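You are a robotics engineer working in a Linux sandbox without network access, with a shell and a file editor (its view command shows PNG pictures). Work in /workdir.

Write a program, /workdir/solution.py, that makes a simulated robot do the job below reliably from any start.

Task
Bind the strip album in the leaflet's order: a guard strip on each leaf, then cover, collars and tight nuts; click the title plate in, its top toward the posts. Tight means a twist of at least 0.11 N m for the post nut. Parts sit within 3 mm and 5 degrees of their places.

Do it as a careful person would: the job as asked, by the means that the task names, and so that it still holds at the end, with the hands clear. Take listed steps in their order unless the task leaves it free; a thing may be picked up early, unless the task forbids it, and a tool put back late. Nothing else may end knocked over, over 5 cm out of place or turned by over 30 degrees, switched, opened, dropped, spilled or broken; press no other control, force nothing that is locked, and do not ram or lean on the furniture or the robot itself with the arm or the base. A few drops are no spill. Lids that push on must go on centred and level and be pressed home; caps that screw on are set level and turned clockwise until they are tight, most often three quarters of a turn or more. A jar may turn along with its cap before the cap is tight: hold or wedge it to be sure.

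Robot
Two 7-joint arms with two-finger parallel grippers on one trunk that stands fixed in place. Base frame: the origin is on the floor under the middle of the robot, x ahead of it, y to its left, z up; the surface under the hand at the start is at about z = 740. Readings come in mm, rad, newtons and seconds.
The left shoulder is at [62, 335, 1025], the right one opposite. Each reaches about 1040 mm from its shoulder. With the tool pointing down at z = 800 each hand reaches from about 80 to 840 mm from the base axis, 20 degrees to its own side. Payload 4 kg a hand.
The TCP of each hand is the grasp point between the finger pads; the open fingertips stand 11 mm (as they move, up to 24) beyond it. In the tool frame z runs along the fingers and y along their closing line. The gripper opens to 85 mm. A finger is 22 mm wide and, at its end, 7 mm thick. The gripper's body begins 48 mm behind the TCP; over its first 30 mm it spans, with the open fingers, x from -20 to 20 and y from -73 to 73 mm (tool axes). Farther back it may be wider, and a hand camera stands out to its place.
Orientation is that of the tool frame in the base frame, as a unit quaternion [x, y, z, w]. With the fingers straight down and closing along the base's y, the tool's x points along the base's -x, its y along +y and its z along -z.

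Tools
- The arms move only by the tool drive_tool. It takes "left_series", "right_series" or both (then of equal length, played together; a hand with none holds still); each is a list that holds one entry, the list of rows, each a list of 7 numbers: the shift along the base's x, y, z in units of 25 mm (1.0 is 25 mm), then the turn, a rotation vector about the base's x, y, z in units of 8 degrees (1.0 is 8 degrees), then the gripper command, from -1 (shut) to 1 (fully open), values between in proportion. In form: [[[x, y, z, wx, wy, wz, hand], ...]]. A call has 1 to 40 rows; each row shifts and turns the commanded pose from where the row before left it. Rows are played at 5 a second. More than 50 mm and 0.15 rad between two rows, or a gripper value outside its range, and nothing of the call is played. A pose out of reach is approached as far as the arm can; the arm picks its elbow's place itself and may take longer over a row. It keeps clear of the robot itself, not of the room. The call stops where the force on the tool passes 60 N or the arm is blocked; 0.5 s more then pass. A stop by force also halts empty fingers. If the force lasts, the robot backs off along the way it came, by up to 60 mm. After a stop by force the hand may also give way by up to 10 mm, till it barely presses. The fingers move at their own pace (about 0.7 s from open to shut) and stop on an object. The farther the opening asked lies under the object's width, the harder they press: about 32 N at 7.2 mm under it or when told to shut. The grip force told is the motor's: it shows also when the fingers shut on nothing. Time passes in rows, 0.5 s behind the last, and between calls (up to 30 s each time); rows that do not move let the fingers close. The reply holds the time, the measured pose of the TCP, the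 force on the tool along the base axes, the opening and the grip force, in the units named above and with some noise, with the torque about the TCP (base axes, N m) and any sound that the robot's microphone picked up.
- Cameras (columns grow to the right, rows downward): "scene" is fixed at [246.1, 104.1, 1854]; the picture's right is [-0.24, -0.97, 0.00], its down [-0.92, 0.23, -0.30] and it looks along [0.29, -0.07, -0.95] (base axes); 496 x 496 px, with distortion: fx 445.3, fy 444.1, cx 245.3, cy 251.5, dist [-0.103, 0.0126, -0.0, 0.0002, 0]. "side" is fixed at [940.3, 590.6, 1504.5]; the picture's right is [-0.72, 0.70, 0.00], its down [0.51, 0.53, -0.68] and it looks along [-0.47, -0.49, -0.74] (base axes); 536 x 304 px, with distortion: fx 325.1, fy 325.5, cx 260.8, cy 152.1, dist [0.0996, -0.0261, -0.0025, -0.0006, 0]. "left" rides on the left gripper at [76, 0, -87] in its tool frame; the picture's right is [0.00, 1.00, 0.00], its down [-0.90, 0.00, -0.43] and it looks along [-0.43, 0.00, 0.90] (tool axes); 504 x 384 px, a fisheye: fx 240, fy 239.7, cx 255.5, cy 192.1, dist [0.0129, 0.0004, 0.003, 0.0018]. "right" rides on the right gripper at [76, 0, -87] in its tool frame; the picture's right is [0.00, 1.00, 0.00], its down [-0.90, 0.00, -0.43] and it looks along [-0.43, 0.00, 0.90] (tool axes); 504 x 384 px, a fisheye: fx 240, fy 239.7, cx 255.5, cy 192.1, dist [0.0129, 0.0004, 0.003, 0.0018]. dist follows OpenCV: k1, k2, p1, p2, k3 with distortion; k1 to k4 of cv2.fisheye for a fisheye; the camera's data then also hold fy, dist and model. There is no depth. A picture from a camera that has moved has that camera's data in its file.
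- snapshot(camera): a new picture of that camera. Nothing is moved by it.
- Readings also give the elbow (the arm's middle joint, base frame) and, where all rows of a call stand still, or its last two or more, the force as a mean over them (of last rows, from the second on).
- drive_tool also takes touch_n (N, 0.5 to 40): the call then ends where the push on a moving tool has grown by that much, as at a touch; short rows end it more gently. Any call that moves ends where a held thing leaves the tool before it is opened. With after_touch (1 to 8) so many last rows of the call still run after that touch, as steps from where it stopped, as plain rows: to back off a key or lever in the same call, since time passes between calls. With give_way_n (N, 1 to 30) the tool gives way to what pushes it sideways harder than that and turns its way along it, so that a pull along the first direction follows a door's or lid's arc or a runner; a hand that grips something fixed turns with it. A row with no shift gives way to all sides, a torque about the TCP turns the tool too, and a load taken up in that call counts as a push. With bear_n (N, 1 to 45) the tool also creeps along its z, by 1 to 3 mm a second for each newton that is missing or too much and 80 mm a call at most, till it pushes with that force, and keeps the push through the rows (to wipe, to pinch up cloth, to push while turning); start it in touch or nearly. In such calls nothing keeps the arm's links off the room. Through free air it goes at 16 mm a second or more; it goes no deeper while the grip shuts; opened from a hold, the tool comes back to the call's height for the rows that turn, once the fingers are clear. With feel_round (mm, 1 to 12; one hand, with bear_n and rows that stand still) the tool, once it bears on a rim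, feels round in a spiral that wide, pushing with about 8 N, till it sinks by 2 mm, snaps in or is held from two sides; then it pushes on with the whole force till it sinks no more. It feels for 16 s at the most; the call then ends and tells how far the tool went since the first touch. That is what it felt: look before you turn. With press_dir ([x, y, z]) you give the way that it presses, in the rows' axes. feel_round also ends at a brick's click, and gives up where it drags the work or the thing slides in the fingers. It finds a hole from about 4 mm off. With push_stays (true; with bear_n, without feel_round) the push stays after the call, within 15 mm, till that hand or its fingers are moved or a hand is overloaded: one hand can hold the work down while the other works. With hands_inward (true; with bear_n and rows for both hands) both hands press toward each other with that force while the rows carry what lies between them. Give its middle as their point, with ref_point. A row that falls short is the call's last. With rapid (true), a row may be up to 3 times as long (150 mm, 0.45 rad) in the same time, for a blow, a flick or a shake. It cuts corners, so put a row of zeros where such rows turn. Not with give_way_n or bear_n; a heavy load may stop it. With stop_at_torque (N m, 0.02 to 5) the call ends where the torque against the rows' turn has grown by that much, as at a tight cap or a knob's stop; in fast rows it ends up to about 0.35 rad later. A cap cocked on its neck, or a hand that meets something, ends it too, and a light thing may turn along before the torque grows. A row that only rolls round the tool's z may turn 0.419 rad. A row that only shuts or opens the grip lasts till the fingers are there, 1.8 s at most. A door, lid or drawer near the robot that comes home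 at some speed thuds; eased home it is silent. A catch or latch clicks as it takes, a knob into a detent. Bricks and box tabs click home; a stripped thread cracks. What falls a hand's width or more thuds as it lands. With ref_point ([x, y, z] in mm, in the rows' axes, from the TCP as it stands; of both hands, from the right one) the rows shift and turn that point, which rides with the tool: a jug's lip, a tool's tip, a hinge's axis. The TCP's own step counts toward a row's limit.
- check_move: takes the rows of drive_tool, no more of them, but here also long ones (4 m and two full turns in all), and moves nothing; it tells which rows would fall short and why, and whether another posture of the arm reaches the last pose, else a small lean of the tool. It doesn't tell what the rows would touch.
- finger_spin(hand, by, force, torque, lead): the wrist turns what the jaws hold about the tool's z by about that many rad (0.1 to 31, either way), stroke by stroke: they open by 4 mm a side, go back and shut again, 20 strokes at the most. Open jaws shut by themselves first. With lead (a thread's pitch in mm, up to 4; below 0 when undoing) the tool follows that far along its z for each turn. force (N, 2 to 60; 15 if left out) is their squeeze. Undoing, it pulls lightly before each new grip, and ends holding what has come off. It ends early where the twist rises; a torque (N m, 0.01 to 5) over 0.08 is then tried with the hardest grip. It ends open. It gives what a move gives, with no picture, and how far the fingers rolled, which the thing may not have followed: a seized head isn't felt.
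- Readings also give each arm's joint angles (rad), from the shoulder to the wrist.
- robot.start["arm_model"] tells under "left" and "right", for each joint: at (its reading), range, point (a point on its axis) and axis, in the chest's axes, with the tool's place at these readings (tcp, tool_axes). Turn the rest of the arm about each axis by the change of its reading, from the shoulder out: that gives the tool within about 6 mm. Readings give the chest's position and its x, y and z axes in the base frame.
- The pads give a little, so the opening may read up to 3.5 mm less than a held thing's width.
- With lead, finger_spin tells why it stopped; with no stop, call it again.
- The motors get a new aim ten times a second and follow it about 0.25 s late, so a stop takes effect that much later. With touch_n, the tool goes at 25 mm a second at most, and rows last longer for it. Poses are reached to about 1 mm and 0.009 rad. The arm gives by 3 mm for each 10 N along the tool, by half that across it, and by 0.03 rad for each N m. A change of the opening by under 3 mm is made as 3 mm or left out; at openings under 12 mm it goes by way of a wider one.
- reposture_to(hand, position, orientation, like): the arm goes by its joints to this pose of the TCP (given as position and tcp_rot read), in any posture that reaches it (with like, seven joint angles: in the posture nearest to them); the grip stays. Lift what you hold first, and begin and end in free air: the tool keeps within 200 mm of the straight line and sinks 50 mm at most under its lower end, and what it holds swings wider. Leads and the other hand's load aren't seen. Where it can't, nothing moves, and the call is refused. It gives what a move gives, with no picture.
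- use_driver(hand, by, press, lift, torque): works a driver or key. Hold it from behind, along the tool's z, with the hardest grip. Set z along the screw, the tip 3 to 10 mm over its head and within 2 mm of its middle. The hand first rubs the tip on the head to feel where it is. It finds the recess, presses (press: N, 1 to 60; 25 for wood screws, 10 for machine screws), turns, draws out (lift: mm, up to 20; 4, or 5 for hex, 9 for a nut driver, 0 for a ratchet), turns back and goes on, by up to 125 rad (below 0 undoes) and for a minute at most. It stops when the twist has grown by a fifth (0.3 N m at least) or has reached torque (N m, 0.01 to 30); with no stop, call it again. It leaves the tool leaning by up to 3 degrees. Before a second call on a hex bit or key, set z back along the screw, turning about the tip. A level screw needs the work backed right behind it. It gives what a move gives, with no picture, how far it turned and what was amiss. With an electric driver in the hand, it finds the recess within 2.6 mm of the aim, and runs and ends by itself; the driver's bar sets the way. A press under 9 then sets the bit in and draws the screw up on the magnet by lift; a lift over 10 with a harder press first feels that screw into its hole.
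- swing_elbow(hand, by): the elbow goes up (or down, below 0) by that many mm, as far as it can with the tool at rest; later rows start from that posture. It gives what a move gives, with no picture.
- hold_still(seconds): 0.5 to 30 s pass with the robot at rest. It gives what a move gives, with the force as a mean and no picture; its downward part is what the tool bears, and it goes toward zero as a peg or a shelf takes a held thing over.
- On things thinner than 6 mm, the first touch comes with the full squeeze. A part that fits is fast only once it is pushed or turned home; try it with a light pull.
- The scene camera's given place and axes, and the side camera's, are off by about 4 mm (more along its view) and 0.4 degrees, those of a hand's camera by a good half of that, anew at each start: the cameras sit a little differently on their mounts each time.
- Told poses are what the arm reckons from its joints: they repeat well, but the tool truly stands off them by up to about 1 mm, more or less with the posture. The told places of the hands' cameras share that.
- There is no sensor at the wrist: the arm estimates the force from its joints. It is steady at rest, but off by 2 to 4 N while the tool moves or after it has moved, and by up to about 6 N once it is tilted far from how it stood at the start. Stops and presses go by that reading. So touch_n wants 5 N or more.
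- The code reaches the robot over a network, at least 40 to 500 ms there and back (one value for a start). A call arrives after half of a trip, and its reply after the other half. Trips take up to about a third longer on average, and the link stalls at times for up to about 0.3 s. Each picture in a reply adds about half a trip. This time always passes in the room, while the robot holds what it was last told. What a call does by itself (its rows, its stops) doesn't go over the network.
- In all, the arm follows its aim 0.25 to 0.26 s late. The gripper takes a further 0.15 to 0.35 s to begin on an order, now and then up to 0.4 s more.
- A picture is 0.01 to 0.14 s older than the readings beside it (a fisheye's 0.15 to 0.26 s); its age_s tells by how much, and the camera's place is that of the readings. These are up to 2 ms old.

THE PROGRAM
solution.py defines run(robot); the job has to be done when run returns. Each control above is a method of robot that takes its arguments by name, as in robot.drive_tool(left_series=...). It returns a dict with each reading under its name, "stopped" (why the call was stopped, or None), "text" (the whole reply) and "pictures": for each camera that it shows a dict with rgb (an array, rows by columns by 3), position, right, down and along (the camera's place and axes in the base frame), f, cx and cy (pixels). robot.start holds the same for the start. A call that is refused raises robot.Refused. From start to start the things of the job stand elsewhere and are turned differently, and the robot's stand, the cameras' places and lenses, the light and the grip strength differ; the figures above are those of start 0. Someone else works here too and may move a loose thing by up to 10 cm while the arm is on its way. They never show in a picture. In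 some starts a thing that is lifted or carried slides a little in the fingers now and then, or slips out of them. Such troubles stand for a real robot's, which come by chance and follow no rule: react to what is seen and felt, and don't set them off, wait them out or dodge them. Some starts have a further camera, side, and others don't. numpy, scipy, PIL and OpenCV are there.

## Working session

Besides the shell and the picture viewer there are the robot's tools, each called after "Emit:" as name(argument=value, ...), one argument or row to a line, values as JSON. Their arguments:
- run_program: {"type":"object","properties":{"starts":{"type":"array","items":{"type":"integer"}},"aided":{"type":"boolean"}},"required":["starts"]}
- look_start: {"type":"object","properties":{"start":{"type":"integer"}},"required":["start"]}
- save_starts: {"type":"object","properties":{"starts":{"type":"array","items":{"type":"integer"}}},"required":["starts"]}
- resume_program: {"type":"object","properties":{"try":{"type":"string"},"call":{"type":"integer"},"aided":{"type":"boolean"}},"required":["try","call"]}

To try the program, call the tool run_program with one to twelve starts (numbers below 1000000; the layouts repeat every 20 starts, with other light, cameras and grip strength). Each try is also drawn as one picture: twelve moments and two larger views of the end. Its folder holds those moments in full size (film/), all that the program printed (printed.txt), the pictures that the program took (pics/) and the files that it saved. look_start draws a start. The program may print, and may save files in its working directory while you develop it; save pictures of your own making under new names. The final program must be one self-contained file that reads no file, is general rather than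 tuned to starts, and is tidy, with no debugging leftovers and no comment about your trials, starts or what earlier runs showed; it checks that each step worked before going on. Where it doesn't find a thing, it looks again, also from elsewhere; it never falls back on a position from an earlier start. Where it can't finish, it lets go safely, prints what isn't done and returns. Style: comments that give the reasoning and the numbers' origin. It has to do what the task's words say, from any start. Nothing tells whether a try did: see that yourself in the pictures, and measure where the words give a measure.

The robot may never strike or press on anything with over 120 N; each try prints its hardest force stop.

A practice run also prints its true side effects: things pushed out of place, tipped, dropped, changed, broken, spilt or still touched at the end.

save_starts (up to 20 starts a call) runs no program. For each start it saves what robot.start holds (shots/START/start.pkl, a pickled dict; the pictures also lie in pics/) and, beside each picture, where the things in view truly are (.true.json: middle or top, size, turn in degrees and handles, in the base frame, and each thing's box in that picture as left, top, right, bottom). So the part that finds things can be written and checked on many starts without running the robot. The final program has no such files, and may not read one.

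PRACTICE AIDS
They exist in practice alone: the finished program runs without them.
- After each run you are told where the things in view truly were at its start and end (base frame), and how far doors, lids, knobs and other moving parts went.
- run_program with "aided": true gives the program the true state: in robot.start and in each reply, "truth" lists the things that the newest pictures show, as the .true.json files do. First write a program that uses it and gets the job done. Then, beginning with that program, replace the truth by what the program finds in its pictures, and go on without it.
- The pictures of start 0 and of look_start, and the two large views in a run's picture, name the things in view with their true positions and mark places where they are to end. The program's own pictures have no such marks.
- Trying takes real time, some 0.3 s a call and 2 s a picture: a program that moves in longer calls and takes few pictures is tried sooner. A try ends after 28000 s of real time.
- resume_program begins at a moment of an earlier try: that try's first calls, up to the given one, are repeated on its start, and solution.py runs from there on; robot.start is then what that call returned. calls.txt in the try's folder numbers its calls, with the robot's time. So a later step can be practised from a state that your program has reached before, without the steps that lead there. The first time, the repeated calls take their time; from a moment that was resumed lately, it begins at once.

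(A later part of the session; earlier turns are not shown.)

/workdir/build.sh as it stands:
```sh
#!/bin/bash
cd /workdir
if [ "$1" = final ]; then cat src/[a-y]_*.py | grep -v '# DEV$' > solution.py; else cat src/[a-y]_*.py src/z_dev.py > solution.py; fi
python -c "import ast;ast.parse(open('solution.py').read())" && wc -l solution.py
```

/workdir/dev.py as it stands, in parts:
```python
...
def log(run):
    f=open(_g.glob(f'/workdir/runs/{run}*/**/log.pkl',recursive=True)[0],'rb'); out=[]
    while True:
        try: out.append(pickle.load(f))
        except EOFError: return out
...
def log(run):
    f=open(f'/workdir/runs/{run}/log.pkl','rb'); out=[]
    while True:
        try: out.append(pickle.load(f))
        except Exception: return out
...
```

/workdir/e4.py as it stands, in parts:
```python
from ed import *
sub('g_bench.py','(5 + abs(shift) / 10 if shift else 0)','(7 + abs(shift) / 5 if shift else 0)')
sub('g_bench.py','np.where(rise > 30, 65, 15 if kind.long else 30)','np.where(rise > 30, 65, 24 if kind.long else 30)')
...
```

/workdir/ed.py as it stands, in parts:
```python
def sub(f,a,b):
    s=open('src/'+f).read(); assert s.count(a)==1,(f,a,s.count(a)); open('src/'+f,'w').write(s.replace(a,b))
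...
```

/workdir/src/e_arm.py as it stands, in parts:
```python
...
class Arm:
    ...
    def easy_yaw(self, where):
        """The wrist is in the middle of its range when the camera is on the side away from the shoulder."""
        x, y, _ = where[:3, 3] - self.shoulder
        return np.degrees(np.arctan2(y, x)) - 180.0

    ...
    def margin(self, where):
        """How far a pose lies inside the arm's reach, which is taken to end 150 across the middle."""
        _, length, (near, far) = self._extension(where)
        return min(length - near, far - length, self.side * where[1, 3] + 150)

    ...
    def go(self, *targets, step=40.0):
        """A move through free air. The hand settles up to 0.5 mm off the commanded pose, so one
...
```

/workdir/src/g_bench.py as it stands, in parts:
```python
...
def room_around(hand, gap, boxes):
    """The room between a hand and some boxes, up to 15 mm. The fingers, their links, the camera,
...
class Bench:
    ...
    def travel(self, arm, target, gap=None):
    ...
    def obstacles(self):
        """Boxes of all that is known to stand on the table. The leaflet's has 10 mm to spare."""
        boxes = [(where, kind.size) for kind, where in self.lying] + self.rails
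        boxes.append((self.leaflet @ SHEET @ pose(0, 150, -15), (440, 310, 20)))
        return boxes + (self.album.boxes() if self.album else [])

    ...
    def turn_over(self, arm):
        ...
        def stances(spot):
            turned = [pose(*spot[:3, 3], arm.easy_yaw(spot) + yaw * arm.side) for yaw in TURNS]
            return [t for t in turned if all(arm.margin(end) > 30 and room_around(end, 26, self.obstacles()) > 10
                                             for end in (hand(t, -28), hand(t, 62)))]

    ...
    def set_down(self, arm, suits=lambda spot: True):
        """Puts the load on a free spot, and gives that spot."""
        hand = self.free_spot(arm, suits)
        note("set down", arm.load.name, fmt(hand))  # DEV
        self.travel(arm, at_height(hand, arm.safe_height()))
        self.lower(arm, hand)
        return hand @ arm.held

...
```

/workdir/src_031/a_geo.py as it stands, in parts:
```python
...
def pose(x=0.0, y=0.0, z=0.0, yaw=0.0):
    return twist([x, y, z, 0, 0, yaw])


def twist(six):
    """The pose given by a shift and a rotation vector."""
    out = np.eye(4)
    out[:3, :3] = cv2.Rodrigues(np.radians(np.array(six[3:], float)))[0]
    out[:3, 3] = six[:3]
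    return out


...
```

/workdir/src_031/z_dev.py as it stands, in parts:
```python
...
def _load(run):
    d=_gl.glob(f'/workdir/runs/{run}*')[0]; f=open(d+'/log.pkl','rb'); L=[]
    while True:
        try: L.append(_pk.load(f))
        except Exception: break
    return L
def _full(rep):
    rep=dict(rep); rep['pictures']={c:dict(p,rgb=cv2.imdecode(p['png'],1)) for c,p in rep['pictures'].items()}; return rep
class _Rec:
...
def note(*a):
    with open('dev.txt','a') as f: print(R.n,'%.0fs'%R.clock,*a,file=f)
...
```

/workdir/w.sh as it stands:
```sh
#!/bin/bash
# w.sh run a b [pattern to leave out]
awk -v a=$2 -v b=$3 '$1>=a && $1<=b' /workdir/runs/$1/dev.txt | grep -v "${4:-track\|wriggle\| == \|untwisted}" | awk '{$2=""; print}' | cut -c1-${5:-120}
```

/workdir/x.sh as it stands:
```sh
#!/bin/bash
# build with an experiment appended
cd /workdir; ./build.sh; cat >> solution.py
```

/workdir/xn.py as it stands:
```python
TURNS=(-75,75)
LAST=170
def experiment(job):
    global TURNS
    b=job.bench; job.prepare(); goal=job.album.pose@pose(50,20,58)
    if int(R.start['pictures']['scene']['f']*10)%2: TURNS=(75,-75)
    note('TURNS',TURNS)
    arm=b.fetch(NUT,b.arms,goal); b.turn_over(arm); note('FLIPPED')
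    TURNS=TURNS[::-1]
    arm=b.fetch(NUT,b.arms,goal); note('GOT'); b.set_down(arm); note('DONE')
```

Emit:
run_program(
  starts=[0,3,9,13],
  aided=true,
)

```text
start 0: the program crashed; ended at 158 s after 47 calls; force stops 0; side effects: none; picture: runs/032_start0/film.png
truly, at the start (base frame, mm): album back board middle [584.0, -2.0, 773.0], turned -173.0 degrees; yellow album leaf middle [595.0, -171.0, 753.0], turned -75.0 degrees; guard strip middle [416.0, 369.0, 752.0], turned -90.0 degrees; blue album leaf middle [431.0, 165.0, 753.0], turned -97.0 degrees; guard strip middle [461.0, 368.0, 752.0], turned -90.0 degrees; red album leaf middle [511.0, -194.0, 753.0], turned -75.0 degrees; guard strip middle [506.0, 368.0, 752.0], turned -90.0 degrees; green album leaf middle [604.0, 143.0, 753.0], turned -97.0 degrees; guard strip middle [551.0, 368.0, 752.0], turned -90.0 degrees; orange album leaf middle [427.0, -216.0, 753.0], turned -75.0 degrees; guard strip middle [596.0, 368.0, 752.0], turned -90.0 degrees; purple album leaf middle [517.0, 154.0, 753.0], turned -97.0 degrees; guard strip middle [641.0, 367.0, 752.0], turned -90.0 degrees; album cover middle [483.0, -409.0, 753.0], turned -117.0 degrees; post collar middle [682.0, -136.0, 743.0], turned 67.0 degrees; post collar middle [674.0, 175.0, 743.0], turned -48.0 degrees
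truly, at the end (base frame, mm): album back board middle [584.0, -2.0, 773.0], turned -173.0 degrees; yellow album leaf middle [595.0, -171.0, 753.0], turned -75.0 degrees; guard strip middle [416.0, 369.0, 752.0], turned -90.0 degrees; blue album leaf middle [431.0, 165.0, 753.0], turned -97.0 degrees; guard strip middle [461.0, 368.0, 752.0], turned -90.0 degrees; red album leaf middle [511.0, -194.0, 753.0], turned -75.0 degrees; guard strip middle [506.0, 368.0, 752.0], turned -90.0 degrees; green album leaf middle [604.0, 143.0, 753.0], turned -97.0 degrees; guard strip middle [551.0, 368.0, 752.0], turned -90.0 degrees; orange album leaf middle [427.0, -216.0, 753.0], turned -75.0 degrees; guard strip middle [596.0, 368.0, 752.0], turned -90.0 degrees; purple album leaf middle [517.0, 154.0, 753.0], turned -97.0 degrees; guard strip middle [641.0, 367.0, 752.0], turned -90.0 degrees; album cover middle [483.0, -409.0, 753.0], turned -117.0 degrees; post collar middle [682.0, -136.0, 743.0], turned 67.0 degrees; post collar middle [674.0, 175.0, 743.0], turned -48.0 degrees
Traceback (most recent call last):
  File "solution.py", line 1854, in run
    try: experiment(job)
         ~~~~~~~~~~^^^^^
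  File "solution.py", line 1866, in experiment
    arm=b.fetch(NUT,b.arms,goal); b.turn_over(arm); note('FLIPPED')
                                  ~~~~~~~~~~~^^^^^
  File "solution.py", line 1356, in turn_over
    spot, pitches = stances(self.set_down(arm, stances))[0], np.linspace(-28, 62, 13)
                    ~~~~~~~~~~~~~~~~~~~~~~~~~~~~~~~~~~~~^^^
IndexError: list index out of range

start 3: the program crashed; ended at 145 s after 49 calls; force stops 0; side effects: none; picture: runs/032_start3/film.png
truly, at the start (base frame, mm): album back board middle [475.0, -8.0, 773.0], turned -88.0 degrees; yellow album leaf middle [520.0, -202.0, 753.0], turned -93.0 degrees; guard strip middle [276.0, 359.0, 752.0], turned -96.0 degrees; blue album leaf middle [342.0, 158.0, 753.0], turned -86.0 degrees; guard strip middle [321.0, 355.0, 752.0], turned -96.0 degrees; red album leaf middle [433.0, -198.0, 753.0], turned -93.0 degrees; guard strip middle [366.0, 351.0, 752.0], turned -96.0 degrees; green album leaf middle [516.0, 171.0, 753.0], turned -86.0 degrees; guard strip middle [411.0, 346.0, 752.0], turned -96.0 degrees; orange album leaf middle [346.0, -194.0, 753.0], turned -93.0 degrees; guard strip middle [456.0, 342.0, 752.0], turned -96.0 degrees; purple album leaf middle [429.0, 165.0, 753.0], turned -86.0 degrees; guard strip middle [500.0, 338.0, 752.0], turned -96.0 degrees; album cover middle [613.0, -330.0, 753.0], turned -90.0 degrees; post collar middle [286.0, -179.0, 743.0], turned -173.0 degrees; post collar middle [263.0, -303.0, 743.0], turned -43.0 degrees
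truly, at the end (base frame, mm): album back board middle [475.0, -8.0, 773.0], turned -88.0 degrees; yellow album leaf middle [520.0, -202.0, 753.0], turned -93.0 degrees; guard strip middle [276.0, 359.0, 752.0], turned -96.0 degrees; blue album leaf middle [342.0, 158.0, 753.0], turned -86.0 degrees; guard strip middle [321.0, 355.0, 752.0], turned -96.0 degrees; red album leaf middle [433.0, -198.0, 753.0], turned -93.0 degrees; guard strip middle [366.0, 351.0, 752.0], turned -96.0 degrees; green album leaf middle [516.0, 171.0, 753.0], turned -86.0 degrees; guard strip middle [411.0, 346.0, 752.0], turned -96.0 degrees; orange album leaf middle [346.0, -194.0, 753.0], turned -93.0 degrees; guard strip middle [456.0, 342.0, 752.0], turned -96.0 degrees; purple album leaf middle [429.0, 165.0, 753.0], turned -86.0 degrees; guard strip middle [500.0, 338.0, 752.0], turned -96.0 degrees; album cover middle [613.0, -330.0, 753.0], turned -90.0 degrees; post collar middle [286.0, -179.0, 743.0], turned -173.0 degrees; post collar middle [263.0, -303.0, 743.0], turned -43.0 degrees
Traceback (most recent call last):
  File "solution.py", line 1854, in run
    try: experiment(job)
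         ~~~~~~~~~~^^^^^
  File "solution.py", line 1866, in experiment
    arm=b.fetch(NUT,b.arms,goal); b.turn_over(arm); note('FLIPPED')
                                  ~~~~~~~~~~~^^^^^
  File "solution.py", line 1356, in turn_over
    spot, pitches = stances(self.set_down(arm, stances))[0], np.linspace(-28, 62, 13)
                    ~~~~~~~~~~~~~~~~~~~~~~~~~~~~~~~~~~~~^^^
IndexError: list index out of range

start 9: the program crashed; ended at 157 s after 48 calls; force stops 0; side effects: none; picture: runs/032_start9/film.png
truly, at the start (base frame, mm): album back board middle [466.0, 61.0, 773.0], turned -94.0 degrees; yellow album leaf middle [566.0, -108.0, 753.0], turned -86.0 degrees; guard strip middle [323.0, 468.0, 752.0], turned -90.0 degrees; blue album leaf middle [417.0, 263.0, 753.0], turned -93.0 degrees; guard strip middle [368.0, 468.0, 752.0], turned -90.0 degrees; red album leaf middle [479.0, -114.0, 753.0], turned -86.0 degrees; guard strip middle [413.0, 469.0, 752.0], turned -90.0 degrees; green album leaf middle [591.0, 255.0, 753.0], turned -93.0 degrees; guard strip middle [458.0, 469.0, 752.0], turned -90.0 degrees; orange album leaf middle [393.0, -120.0, 753.0], turned -86.0 degrees; guard strip middle [503.0, 469.0, 752.0], turned -90.0 degrees; purple album leaf middle [504.0, 259.0, 753.0], turned -93.0 degrees; guard strip middle [548.0, 469.0, 752.0], turned -90.0 degrees; album cover middle [546.0, -298.0, 753.0], turned -104.0 degrees; post collar middle [325.0, 153.0, 743.0], turned 120.0 degrees; post collar middle [355.0, 34.0, 743.0], turned 171.0 degrees
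truly, at the end (base frame, mm): album back board middle [466.0, 61.0, 773.0], turned -94.0 degrees; yellow album leaf middle [566.0, -108.0, 753.0], turned -86.0 degrees; guard strip middle [323.0, 468.0, 752.0], turned -90.0 degrees; blue album leaf middle [417.0, 263.0, 753.0], turned -93.0 degrees; guard strip middle [368.0, 468.0, 752.0], turned -90.0 degrees; red album leaf middle [479.0, -114.0, 753.0], turned -86.0 degrees; guard strip middle [413.0, 469.0, 752.0], turned -90.0 degrees; green album leaf middle [591.0, 255.0, 753.0], turned -93.0 degrees; guard strip middle [458.0, 469.0, 752.0], turned -90.0 degrees; orange album leaf middle [393.0, -120.0, 753.0], turned -86.0 degrees; guard strip middle [503.0, 469.0, 752.0], turned -90.0 degrees; purple album leaf middle [504.0, 259.0, 753.0], turned -93.0 degrees; guard strip middle [548.0, 469.0, 752.0], turned -90.0 degrees; album cover middle [546.0, -298.0, 753.0], turned -104.0 degrees; post collar middle [325.0, 153.0, 743.0], turned 120.0 degrees; post collar middle [355.0, 34.0, 743.0], turned 171.0 degrees
Traceback (most recent call last):
  File "solution.py", line 1854, in run
    try: experiment(job)
         ~~~~~~~~~~^^^^^
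  File "solution.py", line 1866, in experiment
    arm=b.fetch(NUT,b.arms,goal); b.turn_over(arm); note('FLIPPED')
                                  ~~~~~~~~~~~^^^^^
  File "solution.py", line 1356, in turn_over
    spot, pitches = stances(self.set_down(arm, stances))[0], np.linspace(-28, 62, 13)
                    ~~~~~~~~~~~~~~~~~~~~~~~~~~~~~~~~~~~~^^^
IndexError: list index out of range

start 13: the program crashed; ended at 137 s after 46 calls; force stops 0; side effects: none; picture: runs/032_start13/film.png
truly, at the start (base frame, mm): album back board middle [589.0, 38.0, 773.0], turned -83.0 degrees; yellow album leaf middle [672.0, -163.0, 753.0], turned -93.0 degrees; guard strip middle [421.0, 377.0, 752.0], turned -90.0 degrees; blue album leaf middle [460.0, 198.0, 753.0], turned -85.0 degrees; guard strip middle [466.0, 376.0, 752.0], turned -90.0 degrees; red album leaf middle [585.0, -159.0, 753.0], turned -93.0 degrees; guard strip middle [511.0, 376.0, 752.0], turned -90.0 degrees; green album leaf middle [634.0, 213.0, 753.0], turned -85.0 degrees; guard strip middle [556.0, 376.0, 752.0], turned -90.0 degrees; orange album leaf middle [498.0, -155.0, 753.0], turned -93.0 degrees; guard strip middle [601.0, 376.0, 752.0], turned -90.0 degrees; purple album leaf middle [547.0, 205.0, 753.0], turned -85.0 degrees; guard strip middle [646.0, 376.0, 752.0], turned -90.0 degrees; album cover middle [711.0, -356.0, 753.0], turned -93.0 degrees; post collar middle [409.0, -3.0, 743.0], turned -115.0 degrees; post collar middle [428.0, -293.0, 743.0], turned -72.0 degrees
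truly, at the end (base frame, mm): album back board middle [589.0, 38.0, 773.0], turned -83.0 degrees; yellow album leaf middle [672.0, -163.0, 753.0], turned -93.0 degrees; guard strip middle [421.0, 377.0, 752.0], turned -90.0 degrees; blue album leaf middle [460.0, 198.0, 753.0], turned -85.0 degrees; guard strip middle [466.0, 376.0, 752.0], turned -90.0 degrees; red album leaf middle [585.0, -159.0, 753.0], turned -93.0 degrees; guard strip middle [511.0, 376.0, 752.0], turned -90.0 degrees; green album leaf middle [634.0, 213.0, 753.0], turned -85.0 degrees; guard strip middle [556.0, 376.0, 752.0], turned -90.0 degrees; orange album leaf middle [498.0, -155.0, 753.0], turned -93.0 degrees; guard strip middle [601.0, 376.0, 752.0], turned -90.0 degrees; purple album leaf middle [547.0, 205.0, 753.0], turned -85.0 degrees; guard strip middle [646.0, 376.0, 752.0], turned -90.0 degrees; album cover middle [711.0, -356.0, 753.0], turned -93.0 degrees; post collar middle [409.0, -3.0, 743.0], turned -115.0 degrees; post collar middle [428.0, -293.0, 743.0], turned -72.0 degrees
Traceback (most recent call last):
  File "solution.py", line 1854, in run
    try: experiment(job)
         ~~~~~~~~~~^^^^^
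  File "solution.py", line 1866, in experiment
    arm=b.fetch(NUT,b.arms,goal); b.turn_over(arm); note('FLIPPED')
                                  ~~~~~~~~~~~^^^^^
  File "solution.py", line 1356, in turn_over
    spot, pitches = stances(self.set_down(arm, stances))[0], np.linspace(-28, 62, 13)
                    ~~~~~~~~~~~~~~~~~~~~~~~~~~~~~~~~~~~~^^^
IndexError: list index out of range
```

```bash
cd /workdir && python - <<'E'
from ed import *
sub('g_bench.py','room_around(end, 26, self.obstacles()) > 10','room_around(end, 26, boxes) > 10')
sub('g_bench.py','''        spot, pitches = stances(self.set_down(arm, stances))[0], np.linspace(-28, 62, 13)
''','''        boxes, pitches = self.obstacles(), np.linspace(-28, 62, 13)
        spot = stances(self.set_down(arm, stances))[0]
''')
E
./x.sh < xn.py
```

```text
1859 solution.py
```

Emit:
run_program(
  starts=[0,3,9,13],
  aided=true,
)

```text
start 0: the program ran to its end; ended at 278 s after 92 calls; force stops 0; side effects: none; picture: runs/033_start0/film.png
truly, at the start (base frame, mm): album back board middle [584.0, -2.0, 773.0], turned -173.0 degrees; yellow album leaf middle [595.0, -171.0, 753.0], turned -75.0 degrees; guard strip middle [416.0, 369.0, 752.0], turned -90.0 degrees; blue album leaf middle [431.0, 165.0, 753.0], turned -97.0 degrees; guard strip middle [461.0, 368.0, 752.0], turned -90.0 degrees; red album leaf middle [511.0, -194.0, 753.0], turned -75.0 degrees; guard strip middle [506.0, 368.0, 752.0], turned -90.0 degrees; green album leaf middle [604.0, 143.0, 753.0], turned -97.0 degrees; guard strip middle [551.0, 368.0, 752.0], turned -90.0 degrees; orange album leaf middle [427.0, -216.0, 753.0], turned -75.0 degrees; guard strip middle [596.0, 368.0, 752.0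], turned -90.0 degrees; purple album leaf middle [517.0, 154.0, 753.0], turned -97.0 degrees; guard strip middle [641.0, 367.0, 752.0], turned -90.0 degrees; album cover middle [483.0, -409.0, 753.0], turned -117.0 degrees; post collar middle [682.0, -136.0, 743.0], turned 67.0 degrees; post collar middle [674.0, 175.0, 743.0], turned -48.0 degrees
truly, at the end (base frame, mm): album back board middle [584.0, -2.0, 773.0], turned -173.0 degrees; yellow album leaf middle [595.0, -171.0, 753.0], turned -75.0 degrees; guard strip middle [416.0, 369.0, 752.0], turned -90.0 degrees; blue album leaf middle [431.0, 165.0, 753.0], turned -97.0 degrees; guard strip middle [461.0, 368.0, 752.0], turned -90.0 degrees; red album leaf middle [511.0, -194.0, 753.0], turned -75.0 degrees; guard strip middle [506.0, 368.0, 752.0], turned -90.0 degrees; green album leaf middle [604.0, 143.0, 753.0], turned -97.0 degrees; guard strip middle [551.0, 368.0, 752.0], turned -90.0 degrees; orange album leaf middle [427.0, -216.0, 753.0], turned -75.0 degrees; guard strip middle [596.0, 368.0, 752.0], turned -90.0 degrees; purple album leaf middle [517.0, 154.0, 753.0], turned -97.0 degrees; guard strip middle [641.0, 367.0, 752.0], turned -90.0 degrees; album cover middle [483.0, -409.0, 753.0], turned -117.0 degrees; post collar middle [682.0, -136.0, 743.0], turned 67.0 degrees; post collar middle [674.0, 175.0, 743.0], turned -48.0 degrees

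start 3: the program ran to its end; ended at 246 s after 95 calls; force stops 0; side effects: none; picture: runs/033_start3/film.png
truly, at the start (base frame, mm): album back board middle [475.0, -8.0, 773.0], turned -88.0 degrees; yellow album leaf middle [520.0, -202.0, 753.0], turned -93.0 degrees; guard strip middle [276.0, 359.0, 752.0], turned -96.0 degrees; blue album leaf middle [342.0, 158.0, 753.0], turned -86.0 degrees; guard strip middle [321.0, 355.0, 752.0], turned -96.0 degrees; red album leaf middle [433.0, -198.0, 753.0], turned -93.0 degrees; guard strip middle [366.0, 351.0, 752.0], turned -96.0 degrees; green album leaf middle [516.0, 171.0, 753.0], turned -86.0 degrees; guard strip middle [411.0, 346.0, 752.0], turned -96.0 degrees; orange album leaf middle [346.0, -194.0, 753.0], turned -93.0 degrees; guard strip middle [456.0, 342.0, 752.0], turned -96.0 degrees; purple album leaf middle [429.0, 165.0, 753.0], turned -86.0 degrees; guard strip middle [500.0, 338.0, 752.0], turned -96.0 degrees; album cover middle [613.0, -330.0, 753.0], turned -90.0 degrees; post collar middle [286.0, -179.0, 743.0], turned -173.0 degrees; post collar middle [263.0, -303.0, 743.0], turned -43.0 degrees
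truly, at the end (base frame, mm): album back board middle [475.0, -8.0, 773.0], turned -88.0 degrees; yellow album leaf middle [520.0, -202.0, 753.0], turned -93.0 degrees; guard strip middle [276.0, 359.0, 752.0], turned -96.0 degrees; blue album leaf middle [342.0, 158.0, 753.0], turned -86.0 degrees; guard strip middle [321.0, 355.0, 752.0], turned -96.0 degrees; red album leaf middle [433.0, -198.0, 753.0], turned -93.0 degrees; guard strip middle [366.0, 351.0, 752.0], turned -96.0 degrees; green album leaf middle [516.0, 171.0, 753.0], turned -86.0 degrees; guard strip middle [411.0, 346.0, 752.0], turned -96.0 degrees; orange album leaf middle [346.0, -194.0, 753.0], turned -93.0 degrees; guard strip middle [456.0, 342.0, 752.0], turned -96.0 degrees; purple album leaf middle [429.0, 165.0, 753.0], turned -86.0 degrees; guard strip middle [500.0, 338.0, 752.0], turned -96.0 degrees; album cover middle [613.0, -330.0, 753.0], turned -90.0 degrees; post collar middle [286.0, -179.0, 743.0], turned -173.0 degrees; post collar middle [263.0, -303.0, 743.0], turned -43.0 degrees

start 9: the program ran to its end; ended at 303 s after 104 calls; force stops 0; side effects: none; picture: runs/033_start9/film.png
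truly, at the start (base frame, mm): album back board middle [466.0, 61.0, 773.0], turned -94.0 degrees; yellow album leaf middle [566.0, -108.0, 753.0], turned -86.0 degrees; guard strip middle [323.0, 468.0, 752.0], turned -90.0 degrees; blue album leaf middle [417.0, 263.0, 753.0], turned -93.0 degrees; guard strip middle [368.0, 468.0, 752.0], turned -90.0 degrees; red album leaf middle [479.0, -114.0, 753.0], turned -86.0 degrees; guard strip middle [413.0, 469.0, 752.0], turned -90.0 degrees; green album leaf middle [591.0, 255.0, 753.0], turned -93.0 degrees; guard strip middle [458.0, 469.0, 752.0], turned -90.0 degrees; orange album leaf middle [393.0, -120.0, 753.0], turned -86.0 degrees; guard strip middle [503.0, 469.0, 752.0], turned -90.0 degrees; purple album leaf middle [504.0, 259.0, 753.0], turned -93.0 degrees; guard strip middle [548.0, 469.0, 752.0], turned -90.0 degrees; album cover middle [546.0, -298.0, 753.0], turned -104.0 degrees; post collar middle [325.0, 153.0, 743.0], turned 120.0 degrees; post collar middle [355.0, 34.0, 743.0], turned 171.0 degrees
truly, at the end (base frame, mm): album back board middle [466.0, 61.0, 773.0], turned -94.0 degrees; yellow album leaf middle [566.0, -108.0, 753.0], turned -86.0 degrees; guard strip middle [323.0, 468.0, 752.0], turned -90.0 degrees; blue album leaf middle [417.0, 263.0, 753.0], turned -93.0 degrees; guard strip middle [368.0, 468.0, 752.0], turned -90.0 degrees; red album leaf middle [479.0, -114.0, 753.0], turned -86.0 degrees; guard strip middle [413.0, 469.0, 752.0], turned -90.0 degrees; green album leaf middle [591.0, 255.0, 753.0], turned -93.0 degrees; guard strip middle [458.0, 469.0, 752.0], turned -90.0 degrees; orange album leaf middle [393.0, -120.0, 753.0], turned -86.0 degrees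; guard strip middle [503.0, 469.0, 752.0], turned -90.0 degrees; purple album leaf middle [504.0, 259.0, 753.0], turned -93.0 degrees; guard strip middle [548.0, 469.0, 752.0], turned -90.0 degrees; album cover middle [546.0, -298.0, 753.0], turned -104.0 degrees; post collar middle [325.0, 153.0, 743.0], turned 120.0 degrees; post collar middle [355.0, 34.0, 743.0], turned 171.0 degrees

start 13: the program ran to its end; ended at 243 s after 92 calls; force stops 0; side effects: none; picture: runs/033_start13/film.png
truly, at the start (base frame, mm): album back board middle [589.0, 38.0, 773.0], turned -83.0 degrees; yellow album leaf middle [672.0, -163.0, 753.0], turned -93.0 degrees; guard strip middle [421.0, 377.0, 752.0], turned -90.0 degrees; blue album leaf middle [460.0, 198.0, 753.0], turned -85.0 degrees; guard strip middle [466.0, 376.0, 752.0], turned -90.0 degrees; red album leaf middle [585.0, -159.0, 753.0], turned -93.0 degrees; guard strip middle [511.0, 376.0, 752.0], turned -90.0 degrees; green album leaf middle [634.0, 213.0, 753.0], turned -85.0 degrees; guard strip middle [556.0, 376.0, 752.0], turned -90.0 degrees; orange album leaf middle [498.0, -155.0, 753.0], turned -93.0 degrees; guard strip middle [601.0, 376.0, 752.0], turned -90.0 degrees; purple album leaf middle [547.0, 205.0, 753.0], turned -85.0 degrees; guard strip middle [646.0, 376.0, 752.0], turned -90.0 degrees; album cover middle [711.0, -356.0, 753.0], turned -93.0 degrees; post collar middle [409.0, -3.0, 743.0], turned -115.0 degrees; post collar middle [428.0, -293.0, 743.0], turned -72.0 degrees
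truly, at the end (base frame, mm): album back board middle [589.0, 38.0, 773.0], turned -83.0 degrees; yellow album leaf middle [672.0, -163.0, 753.0], turned -93.0 degrees; guard strip middle [421.0, 377.0, 752.0], turned -90.0 degrees; blue album leaf middle [460.0, 198.0, 753.0], turned -85.0 degrees; guard strip middle [466.0, 376.0, 752.0], turned -90.0 degrees; red album leaf middle [585.0, -159.0, 753.0], turned -93.0 degrees; guard strip middle [511.0, 376.0, 752.0], turned -90.0 degrees; green album leaf middle [634.0, 213.0, 753.0], turned -85.0 degrees; guard strip middle [556.0, 376.0, 752.0], turned -90.0 degrees; orange album leaf middle [498.0, -155.0, 753.0], turned -93.0 degrees; guard strip middle [601.0, 376.0, 752.0], turned -90.0 degrees; purple album leaf middle [547.0, 205.0, 753.0], turned -85.0 degrees; guard strip middle [646.0, 376.0, 752.0], turned -90.0 degrees; album cover middle [711.0, -356.0, 753.0], turned -93.0 degrees; post collar middle [409.0, -3.0, 743.0], turned -115.0 degrees; post collar middle [428.0, -293.0, 743.0], turned -72.0 degrees
```

```bash
cd /workdir; for s in 0 3 9 13; do echo == $s; ./w.sh 033_start$s 34 200 'track\|wriggle\| == \|untwisted\|plan\|mount\|calibrate\|feel' 110; done
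```

```text
== 0
35  measure back board [584.6 -1.5 742.3 y-173.0 t0.4] 0.96 272
35  TURNS (75, -75)
38  measure nut [464.4 -85.4 740.0 y-0.0 t0.0] 0.95 40
40  measure nut [464.1 -86.2 740.0 y-0.0 t0.0] 0.95 40
40  agree [464.1 -86.2 740.0 y-0.0 t0.0] 0.8
43  grip right nut 20.7 [0.5 -0.0 -24.6 0.0 0.0 0.0]
44  set down nut [460.6 -87.8 764.6 y-150.0 t0.0]
50  turn 20.7 [0.262, 0.913, 0.007, 1.536, -0.487, 1.03, -0.682]
51  turned 20.7 [1.752, 1.403, 0.988, 1.714, -0.007, 0.747, -1.932]
54  turn 20.7 [0.248, 0.909, -0.016, 1.546, -0.471, 1.014, -0.691]
55  turned 20.7 [1.749, 1.403, 0.981, 1.71, 0.009, 0.754, -1.951]
57  FLIPPED
60  measure nut [455.6 -85.3 740.5 y-150.0 t0.0] 1.0 40
62  measure nut [455.6 -85.7 740.5 y-150.0 t0.0] 0.95 40
62  agree [455.4 -85.8 740.0 y-150.0 t0.0] 0.5
65  grip right nut 20.7 [0.2 0.0 -24.3 0.0 0.0 0.0]
66  set down nut [452.4 -87.9 764.3 y-150.1 t0.0]
72  turn 20.1 [0.232, 0.902, -0.049, 1.571, -0.449, 0.991, -0.702]
73  turned 20.1 [1.765, 1.389, 0.962, 1.73, 0.035, 0.747, -1.977]
76  turn 20.4 [0.225, 0.902, -0.061, 1.571, -0.435, 0.986, -0.712]
77  turned 20.4 [1.763, 1.382, 0.955, 1.737, 0.047, 0.738, -1.993]
82  measure nut [449.3 -85.7 740.0 y-150.1 t0.0] 0.98 40
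84  measure nut [448.7 -85.9 740.0 y-150.1 t0.0] 0.95 40
84  agree [448.7 -85.9 740.0 y-150.1 t0.0] 0.6
87  grip right nut 20.7 [-0.1 0.0 -24.4 0.0 0.0 0.0]
88  GOT
88  set down nut [452.1 -88.1 764.4 y-150.1 t0.0]
91  DONE
== 3
39  measure back board [474.6 -6.6 741.1 y-87.9 t0.8] 0.79 273
39  TURNS (-75, 75)
41  measure nut [407.1 3.9 740.0 y-0.0 t0.0] 0.9 40
43  measure nut [407.1 3.6 740.0 y-0.0 t0.0] 0.88 40
43  agree [407.1 3.6 740.0 y-0.0 t0.0] 0.4
46  grip left nut 20.4 [-0.3 -0.0 -24.6 0.0 0.0 0.0]
47  set down nut [391.5 39.2 764.6 y149.7 t0.0]
53  turn 20.4 [0.473, 0.871, 0.093, 1.651, -0.574, 0.995, -0.569]
54  turned 20.4 [1.674, 1.161, 0.445, 1.777, 0.737, 0.904, -2.62]
57  turn 20.4 [0.054, 0.986, -0.614, 1.63, 0.094, 0.88, -1.14]
58  turned 20.4 [1.676, 1.164, 0.447, 1.773, 0.733, 0.908, -2.618]
60  FLIPPED
63  measure nut [387.6 37.1 740.3 y149.7 t0.0] 0.92 40
65  measure nut [387.7 37.9 740.3 y149.7 t0.0] 0.85 40
65  agree [387.6 38.0 740.0 y149.7 t0.0] 0.9
68  grip left nut 20.9 [0.3 0.0 -24.2 0.0 0.0 0.0]
69  set down nut [392.0 38.8 764.2 y134.8 t0.0]
75  turn 20.4 [0.058, 0.981, -0.607, 1.632, 0.091, 0.876, -1.129]
76  turned 20.4 [1.681, 1.166, 0.459, 1.772, 0.717, 0.901, -2.601]
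79  turn 20.4 [0.063, 0.983, -0.602, 1.627, 0.089, 0.881, -1.134]
80  turned 20.4 [1.677, 1.164, 0.449, 1.777, 0.738, 0.904, -2.623]
85  measure nut [388.9 37.2 740.0 y134.8 t0.0] 0.85 40
87  measure nut [388.6 36.9 740.0 y134.8 t0.0] 0.88 40
87  agree [388.6 37.0 740.0 y134.8 t0.0] 0.4
90  grip left nut 20.9 [0.3 0.0 -24.4 0.0 0.0 0.0]
91  GOT
91  set down nut [392.0 38.8 764.4 y134.8 t0.0]
94  DONE
== 9
36  measure back board [467.4 57.7 738.7 y-94.0 t0.5] 0.95 272
36  TURNS (-75, 75)
39  measure nut [348.8 103.5 740.0 y-0.0 t0.0] 0.82 40
41  measure nut [321.3 133.1 740.0 y-0.0 t0.0] 0.22 40
48  around nut [(0.95, '[297.5 95.0 740.0 y-0.0 t0.0]'), (0.14, '[460.0 230.0 740.0 y-0.0 t0.0]'), (-0.1, '[50
50  measure nut [297.3 94.8 740.0 y-0.0 t0.0] 0.82 40
52  measure nut [297.0 95.3 740.0 y-0.0 t0.0] 0.88 40
52  agree [297.0 95.3 740.0 y-0.0 t0.0] 0.6
55  grip left nut 20.4 [-0.1 -0.0 -24.8 0.0 0.0 0.0]
56  set down nut [319.9 94.6 764.8 y135.0 t0.0]
62  turn 20.7 [0.913, 0.792, -0.274, 1.957, 0.766, 0.902, 0.291]
63  turned 20.7 [-0.764, 1.585, -1.127, 1.948, 0.483, 0.75, 1.651]
66  turn 20.4 [0.935, 0.787, -0.239, 1.957, 0.742, 0.888, 0.311]
67  turned 20.4 [-0.757, 1.574, -1.117, 1.948, 0.464, 0.744, 1.672]
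69  FLIPPED
72  measure nut [322.8 96.3 739.9 y134.9 t0.0] 0.9 40
74  measure nut [321.9 97.6 739.9 y134.9 t0.0] 0.9 40
74  agree [321.9 97.6 740.0 y134.9 t0.0] 1.5
77  grip left nut 20.7 [-0.3 0.0 -24.0 0.0 0.0 0.0]
78  set down nut [319.8 94.7 764.0 y134.9 t0.0]
84  turn 19.9 [0.105, 0.819, -0.389, 1.943, -0.18, 0.71, -0.824]
85  turned 19.9 [1.644, 1.089, 0.145, 1.998, 0.929, 1.007, -2.998]
88  turn 20.7 [-0.145, 0.963, -0.796, 1.934, 0.325, 0.73, -1.307]
89  turned 20.7 [1.641, 1.091, 0.136, 1.998, 0.939, 1.016, -3.009]
94  measure nut [315.6 92.9 740.1 y134.9 t0.0] 0.9 40
96  measure nut [315.8 93.1 740.1 y134.9 t0.0] 0.85 40
96  agree [315.7 93.2 740.0 y134.9 t0.0] 0.3
99  grip left nut 20.7 [0.3 0.0 -24.3 0.0 0.0 0.0]
100  GOT
100  set down nut [320.2 94.3 764.3 y134.7 t0.0]
103  DONE
== 13
34  measure back board [587.0 39.5 744.6 y-83.6 t0.4] 0.9 273
34  TURNS (75, -75)
37  measure nut [443.8 84.7 740.0 y-0.0 t0.0] 0.82 40
39  measure nut [443.4 85.0 740.0 y-0.0 t0.0] 0.92 40
39  agree [443.4 85.0 740.0 y-0.0 t0.0] 0.4
42  grip left nut 20.9 [0.1 -0.0 -24.6 0.0 0.0 0.0]
43  set down nut [446.5 74.0 764.6 y119.9 t0.0]
49  turn 20.9 [0.312, 0.901, 0.026, 1.567, -0.51, 1.012, -0.658]
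50  turned 20.9 [1.812, 1.415, 1.007, 1.728, -0.04, 0.744, -1.915]
53  turn 20.5 [0.297, 0.904, 0.002, 1.56, -0.487, 1.011, -0.67]
54  turned 20.5 [1.806, 1.403, 0.991, 1.73, -0.016, 0.74, -1.929]
56  FLIPPED
59  measure nut [442.6 70.9 739.8 y119.9 t0.0] 0.88 40
61  measure nut [441.8 71.0 739.8 y119.9 t0.0] 0.95 40
61  agree [441.9 70.9 740.0 y119.9 t0.0] 0.7
64  grip left nut 20.9 [0.8 0.0 -24.5 0.0 0.0 0.0]
65  set down nut [439.2 73.6 764.5 y149.7 t0.0]
71  turn 20.1 [0.218, 0.901, -0.138, 1.587, -0.374, 0.956, -0.756]
72  turned 20.1 [1.78, 1.351, 0.895, 1.738, 0.147, 0.747, -2.084]
75  turn 20.5 [0.201, 0.906, -0.168, 1.583, -0.346, 0.953, -0.78]
76  astray left [ 0.9 0.9 0.8 -0. 0.1 0.1]
77  turned 20.5 [1.773, 1.339, 0.876, 1.745, 0.178, 0.744, -2.112]
82  measure nut [436.5 72.1 739.9 y149.7 t0.0] 0.78 40
84  measure nut [435.8 72.3 739.9 y149.7 t0.0] 0.95 40
84  agree [435.8 72.2 740.0 y149.7 t0.0] 0.7
87  grip left nut 20.9 [-0.1 0.0 -24.6 0.0 0.0 0.0]
88  GOT
88  set down nut [438.4 74.1 764.6 y149.7 t0.0]
91  DONE
```

```bash
cd /workdir && python - <<'E'
from dev import *
for s,I in ((0,(50,51,57)),(3,(53,54,60)),(9,(62,63,69,84,85)),(13,(49,50,56))):
    L=log(f'033_start{s}')
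    for i in I:
        h='left' if 'left_series' in L[i][1] else 'right'; r=L[i][2]; print(s,i,h,r[h+'_elbow'],r[h+'_position'],round(r['clock']-L[i-1][2]['clock'],1),len(L[i][1][h+'_series'][0]),r[h+'_force'],r.get('heard'))
E
ls runs/033_start9/film
```

```text
0 50 right [383.0, -248.8, 1282.0] [468.3, -94.3, 767.1] 2.4 2 [1.9, 0.0, 1.8] None
0 51 right [-7.1, 80.2, 1089.9] [446.3, -74.0, 761.0] 4.0 15 [-1.4, 0.2, 1.4] None
0 57 right [268.9, -151.8, 1344.0] [460.2, -87.9, 793.0] 3.0 10 [0.5, -0.5, 0.7] None
3 53 left [349.2, 188.1, 1295.1] [400.1, 44.5, 766.5] 1.5 2 [2.1, -1.5, 1.9] None
3 54 left [26.0, -55.1, 1189.9] [375.3, 27.7, 761.2] 5.1 15 [-1.4, -1.1, -0.7] None
3 60 left [289.9, 200.0, 1352.0] [392.1, 38.8, 792.4] 2.6 10 [0.2, -1.9, 0.7] None
9 62 left [247.0, 98.1, 1322.1] [315.8, 84.6, 766.8] 2.4 2 [-0.5, 0.6, 0.2] None
9 63 left [358.0, 628.0, 1024.1] [329.7, 112.2, 761.4] 4.0 15 [-2.4, 2.0, -0.3] None
9 69 left [289.9, 257.1, 1369.9] [319.9, 93.7, 792.8] 3.1 10 [-0.8, 1.0, -0.5] None
9 84 left [363.9, 304.0, 1314.0] [328.4, 100.6, 766.5] 2.3 2 [0.3, 0.2, -0.7] None
9 85 left [38.0, -43.1, 1219.0] [302.7, 84.3, 761.1] 5.6 15 [-0.9, 0.8, 0.6] None
13 49 left [375.2, 234.1, 1285.9] [453.8, 80.4, 766.9] 2.0 2 [1.0, 0.5, 3.2] None
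13 50 left [-32.0, -76.1, 1083.9] [431.7, 61.3, 761.2] 3.6 15 [-0.2, 1.9, 2.5] None
13 56 left [270.9, 161.1, 1347.2] [447.1, 74.1, 791.8] 3.1 10 [-0.8, 0.1, 0.2] None
00_0s.png
01_22s.png
02_43s.png
03_49s.png
04_96s.png
05_113s.png
06_139s.png
07_166s.png
08_198s.png
09_221s.png
10_266s.png
11_303s.png
```

View /workdir/runs/033_start9/film.png

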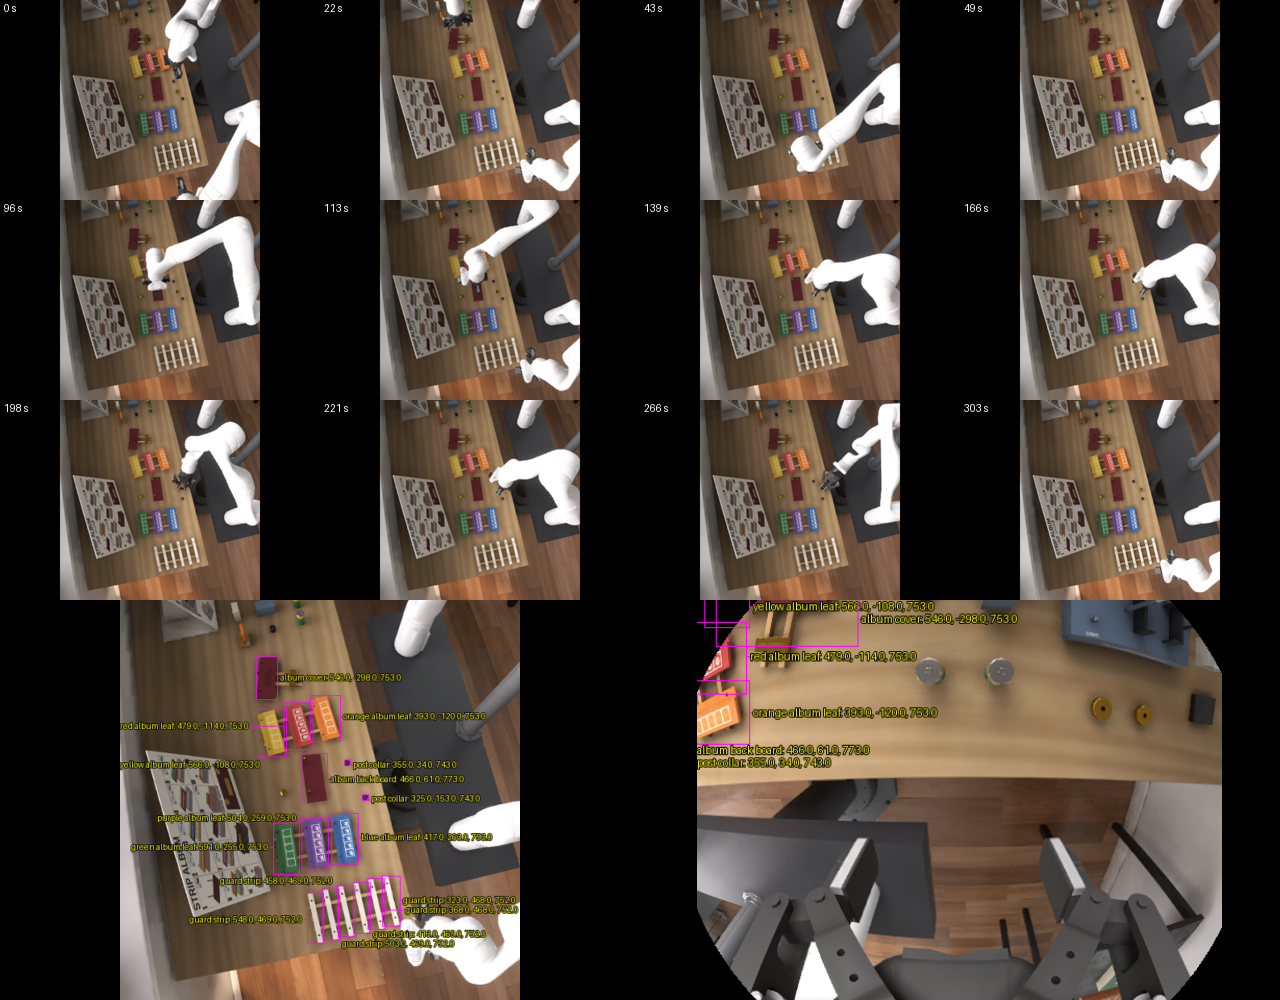

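```bash
cd /workdir && ./x.sh <<'E'
def experiment(job):
    b=job.bench; arm=b.arms[0]
    for xy in ((560,-60),(450,-100)):
      for yaw in (0,-25,-45,25):
        spot=pose(*xy,830); spot=pose(*xy,830,arm.easy_yaw(spot)+yaw*arm.side)
        hand=lambda p: spot @ twist([0, 0, 0, 0, p, 0]) @ pose(z=22)
        if min(arm.margin(hand(p)) for p in (-28,62))<10: note('no',xy,yaw); continue
        b.travel(arm,hand(0))
        for ps in ((-28,),(0,20),(40,),(62,)):
            t=R.clock; arm.go(*map(hand,ps)); note(xy,yaw,ps[-1],R.last['right_elbow'],np.round(arm.joints,1),round(R.clock-t,1))
        arm.go(hand(0))
    raise _End
_init=_Rec.__init__
def _i(s,r):
    _init(s,r); s.start=dict(s.start,pictures=_full(_load('023_start6')[0][2])['pictures'])
_Rec.__init__=_i
E
```

```text
1859 solution.py
```

Emit:
resume_program(
  try="033_start0",
  call=1,
  aided=true,
)

```text
start 0: the program ran to its end; ended at 69 s after 25 calls; force stops 0; side effects: none; picture: runs/034_start0/film.png
truly, at the start (base frame, mm): album back board middle [584.0, -2.0, 773.0], turned -173.0 degrees; yellow album leaf middle [595.0, -171.0, 753.0], turned -75.0 degrees; guard strip middle [416.0, 369.0, 752.0], turned -90.0 degrees; blue album leaf middle [431.0, 165.0, 753.0], turned -97.0 degrees; guard strip middle [461.0, 368.0, 752.0], turned -90.0 degrees; red album leaf middle [511.0, -194.0, 753.0], turned -75.0 degrees; guard strip middle [506.0, 368.0, 752.0], turned -90.0 degrees; green album leaf middle [604.0, 143.0, 753.0], turned -97.0 degrees; guard strip middle [551.0, 368.0, 752.0], turned -90.0 degrees; orange album leaf middle [427.0, -216.0, 753.0], turned -75.0 degrees; guard strip middle [596.0, 368.0, 752.0], turned -90.0 degrees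; purple album leaf middle [517.0, 154.0, 753.0], turned -97.0 degrees; guard strip middle [641.0, 367.0, 752.0], turned -90.0 degrees; album cover middle [483.0, -409.0, 753.0], turned -117.0 degrees; post collar middle [682.0, -136.0, 743.0], turned 67.0 degrees; post collar middle [674.0, 175.0, 743.0], turned -48.0 degrees
truly, at the end (base frame, mm): album back board middle [584.0, -2.0, 773.0], turned -173.0 degrees; yellow album leaf middle [595.0, -171.0, 753.0], turned -75.0 degrees; guard strip middle [416.0, 369.0, 752.0], turned -90.0 degrees; blue album leaf middle [431.0, 165.0, 753.0], turned -97.0 degrees; guard strip middle [461.0, 368.0, 752.0], turned -90.0 degrees; red album leaf middle [511.0, -194.0, 753.0], turned -75.0 degrees; guard strip middle [506.0, 368.0, 752.0], turned -90.0 degrees; green album leaf middle [604.0, 143.0, 753.0], turned -97.0 degrees; guard strip middle [551.0, 368.0, 752.0], turned -90.0 degrees; orange album leaf middle [427.0, -216.0, 753.0], turned -75.0 degrees; guard strip middle [596.0, 368.0, 752.0], turned -90.0 degrees; purple album leaf middle [517.0, 154.0, 753.0], turned -97.0 degrees; guard strip middle [641.0, 367.0, 752.0], turned -90.0 degrees; album cover middle [483.0, -409.0, 753.0], turned -117.0 degrees; post collar middle [682.0, -136.0, 743.0], turned 67.0 degrees; post collar middle [674.0, 175.0, 743.0], turned -48.0 degrees
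```

```bash
cd /workdir && cat runs/034*/dev.txt | cut -d' ' -f3-
```

```text
no (560, -60) 0
(560, -60) -25 -28 [391.9, -108.9, 1160.0] [0.6 1.2 0.1 0.4 0.1 1.9 0.4] 2.1
(560, -60) -25 20 [304.9, -274.0, 1362.1] [ 0.2  0.6 -0.2  1.7 -0.1  0.5  0.6] 2.7
(560, -60) -25 40 [340.0, -403.1, 1330.2] [-0.2  0.8 -0.7  2.  -0.2 -0.1  0.9] 1.8
(560, -60) -25 62 [388.1, -548.0, 1172.8] [-0.6  1.2 -1.   2.2  0.2 -0.6  1.1] 1.8
(560, -60) -45 -28 [358.0, -91.0, 1202.0] [0.7 1.1 0.1 0.7 0.2 1.7 0.7] 2.0
(560, -60) -45 20 [325.9, -293.0, 1348.9] [ 0.2  0.7 -0.3  1.6 -0.2  0.6  1.1] 2.5
(560, -60) -45 40 [355.9, -435.2, 1304.9] [-0.3  0.9 -0.7  1.8 -0.4  0.3  1.5] 1.8
(560, -60) -45 62 [368.0, -594.7, 1135.0] [-0.7  1.3 -1.1  1.9 -0.3  0.1  1.8] 1.9
(560, -60) 25 -28 [427.7, -173.1, 1156.0] [ 0.4  1.3  0.1  0.4 -0.2  1.9 -0.3] 2.2
(560, -60) 25 20 [236.1, -146.9, 1361.0] [ 0.8  0.6  0.4  1.7 -0.1  0.5 -0.4] 2.7
(560, -60) 25 40 [167.1, -73.9, 1341.0] [ 1.2  0.7  0.7  2.1 -0.1 -0.1 -0.6] 1.8
(560, -60) 25 62 [110.1, 32.1, 1233.0] [ 1.5  1.   0.8  2.3 -0.4 -0.6 -0.7] 1.8
no (450, -100) 0
no (450, -100) -25
(450, -100) -45 -28 [305.0, -131.9, 1304.1] [ 0.7  0.8 -0.1  1.3  0.3  1.4  0.5] 2.0
(450, -100) -45 20 [277.0, -346.1, 1384.8] [-0.   0.6 -0.5  2.  -0.1  0.4  1. ] 2.6
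(450, -100) -45 40 [312.9, -502.0, 1313.9] [-0.6  0.8 -0.9  2.2 -0.1  0.1  1.4] 1.8
(450, -100) -45 62 [306.9, -653.8, 1129.0] [-0.9  1.3 -1.1  2.2  0.1  0.   1.6] 1.8
  astray right [-1.   0.8  1.3  0.2  0.  -0.1]
no (450, -100) 25
```

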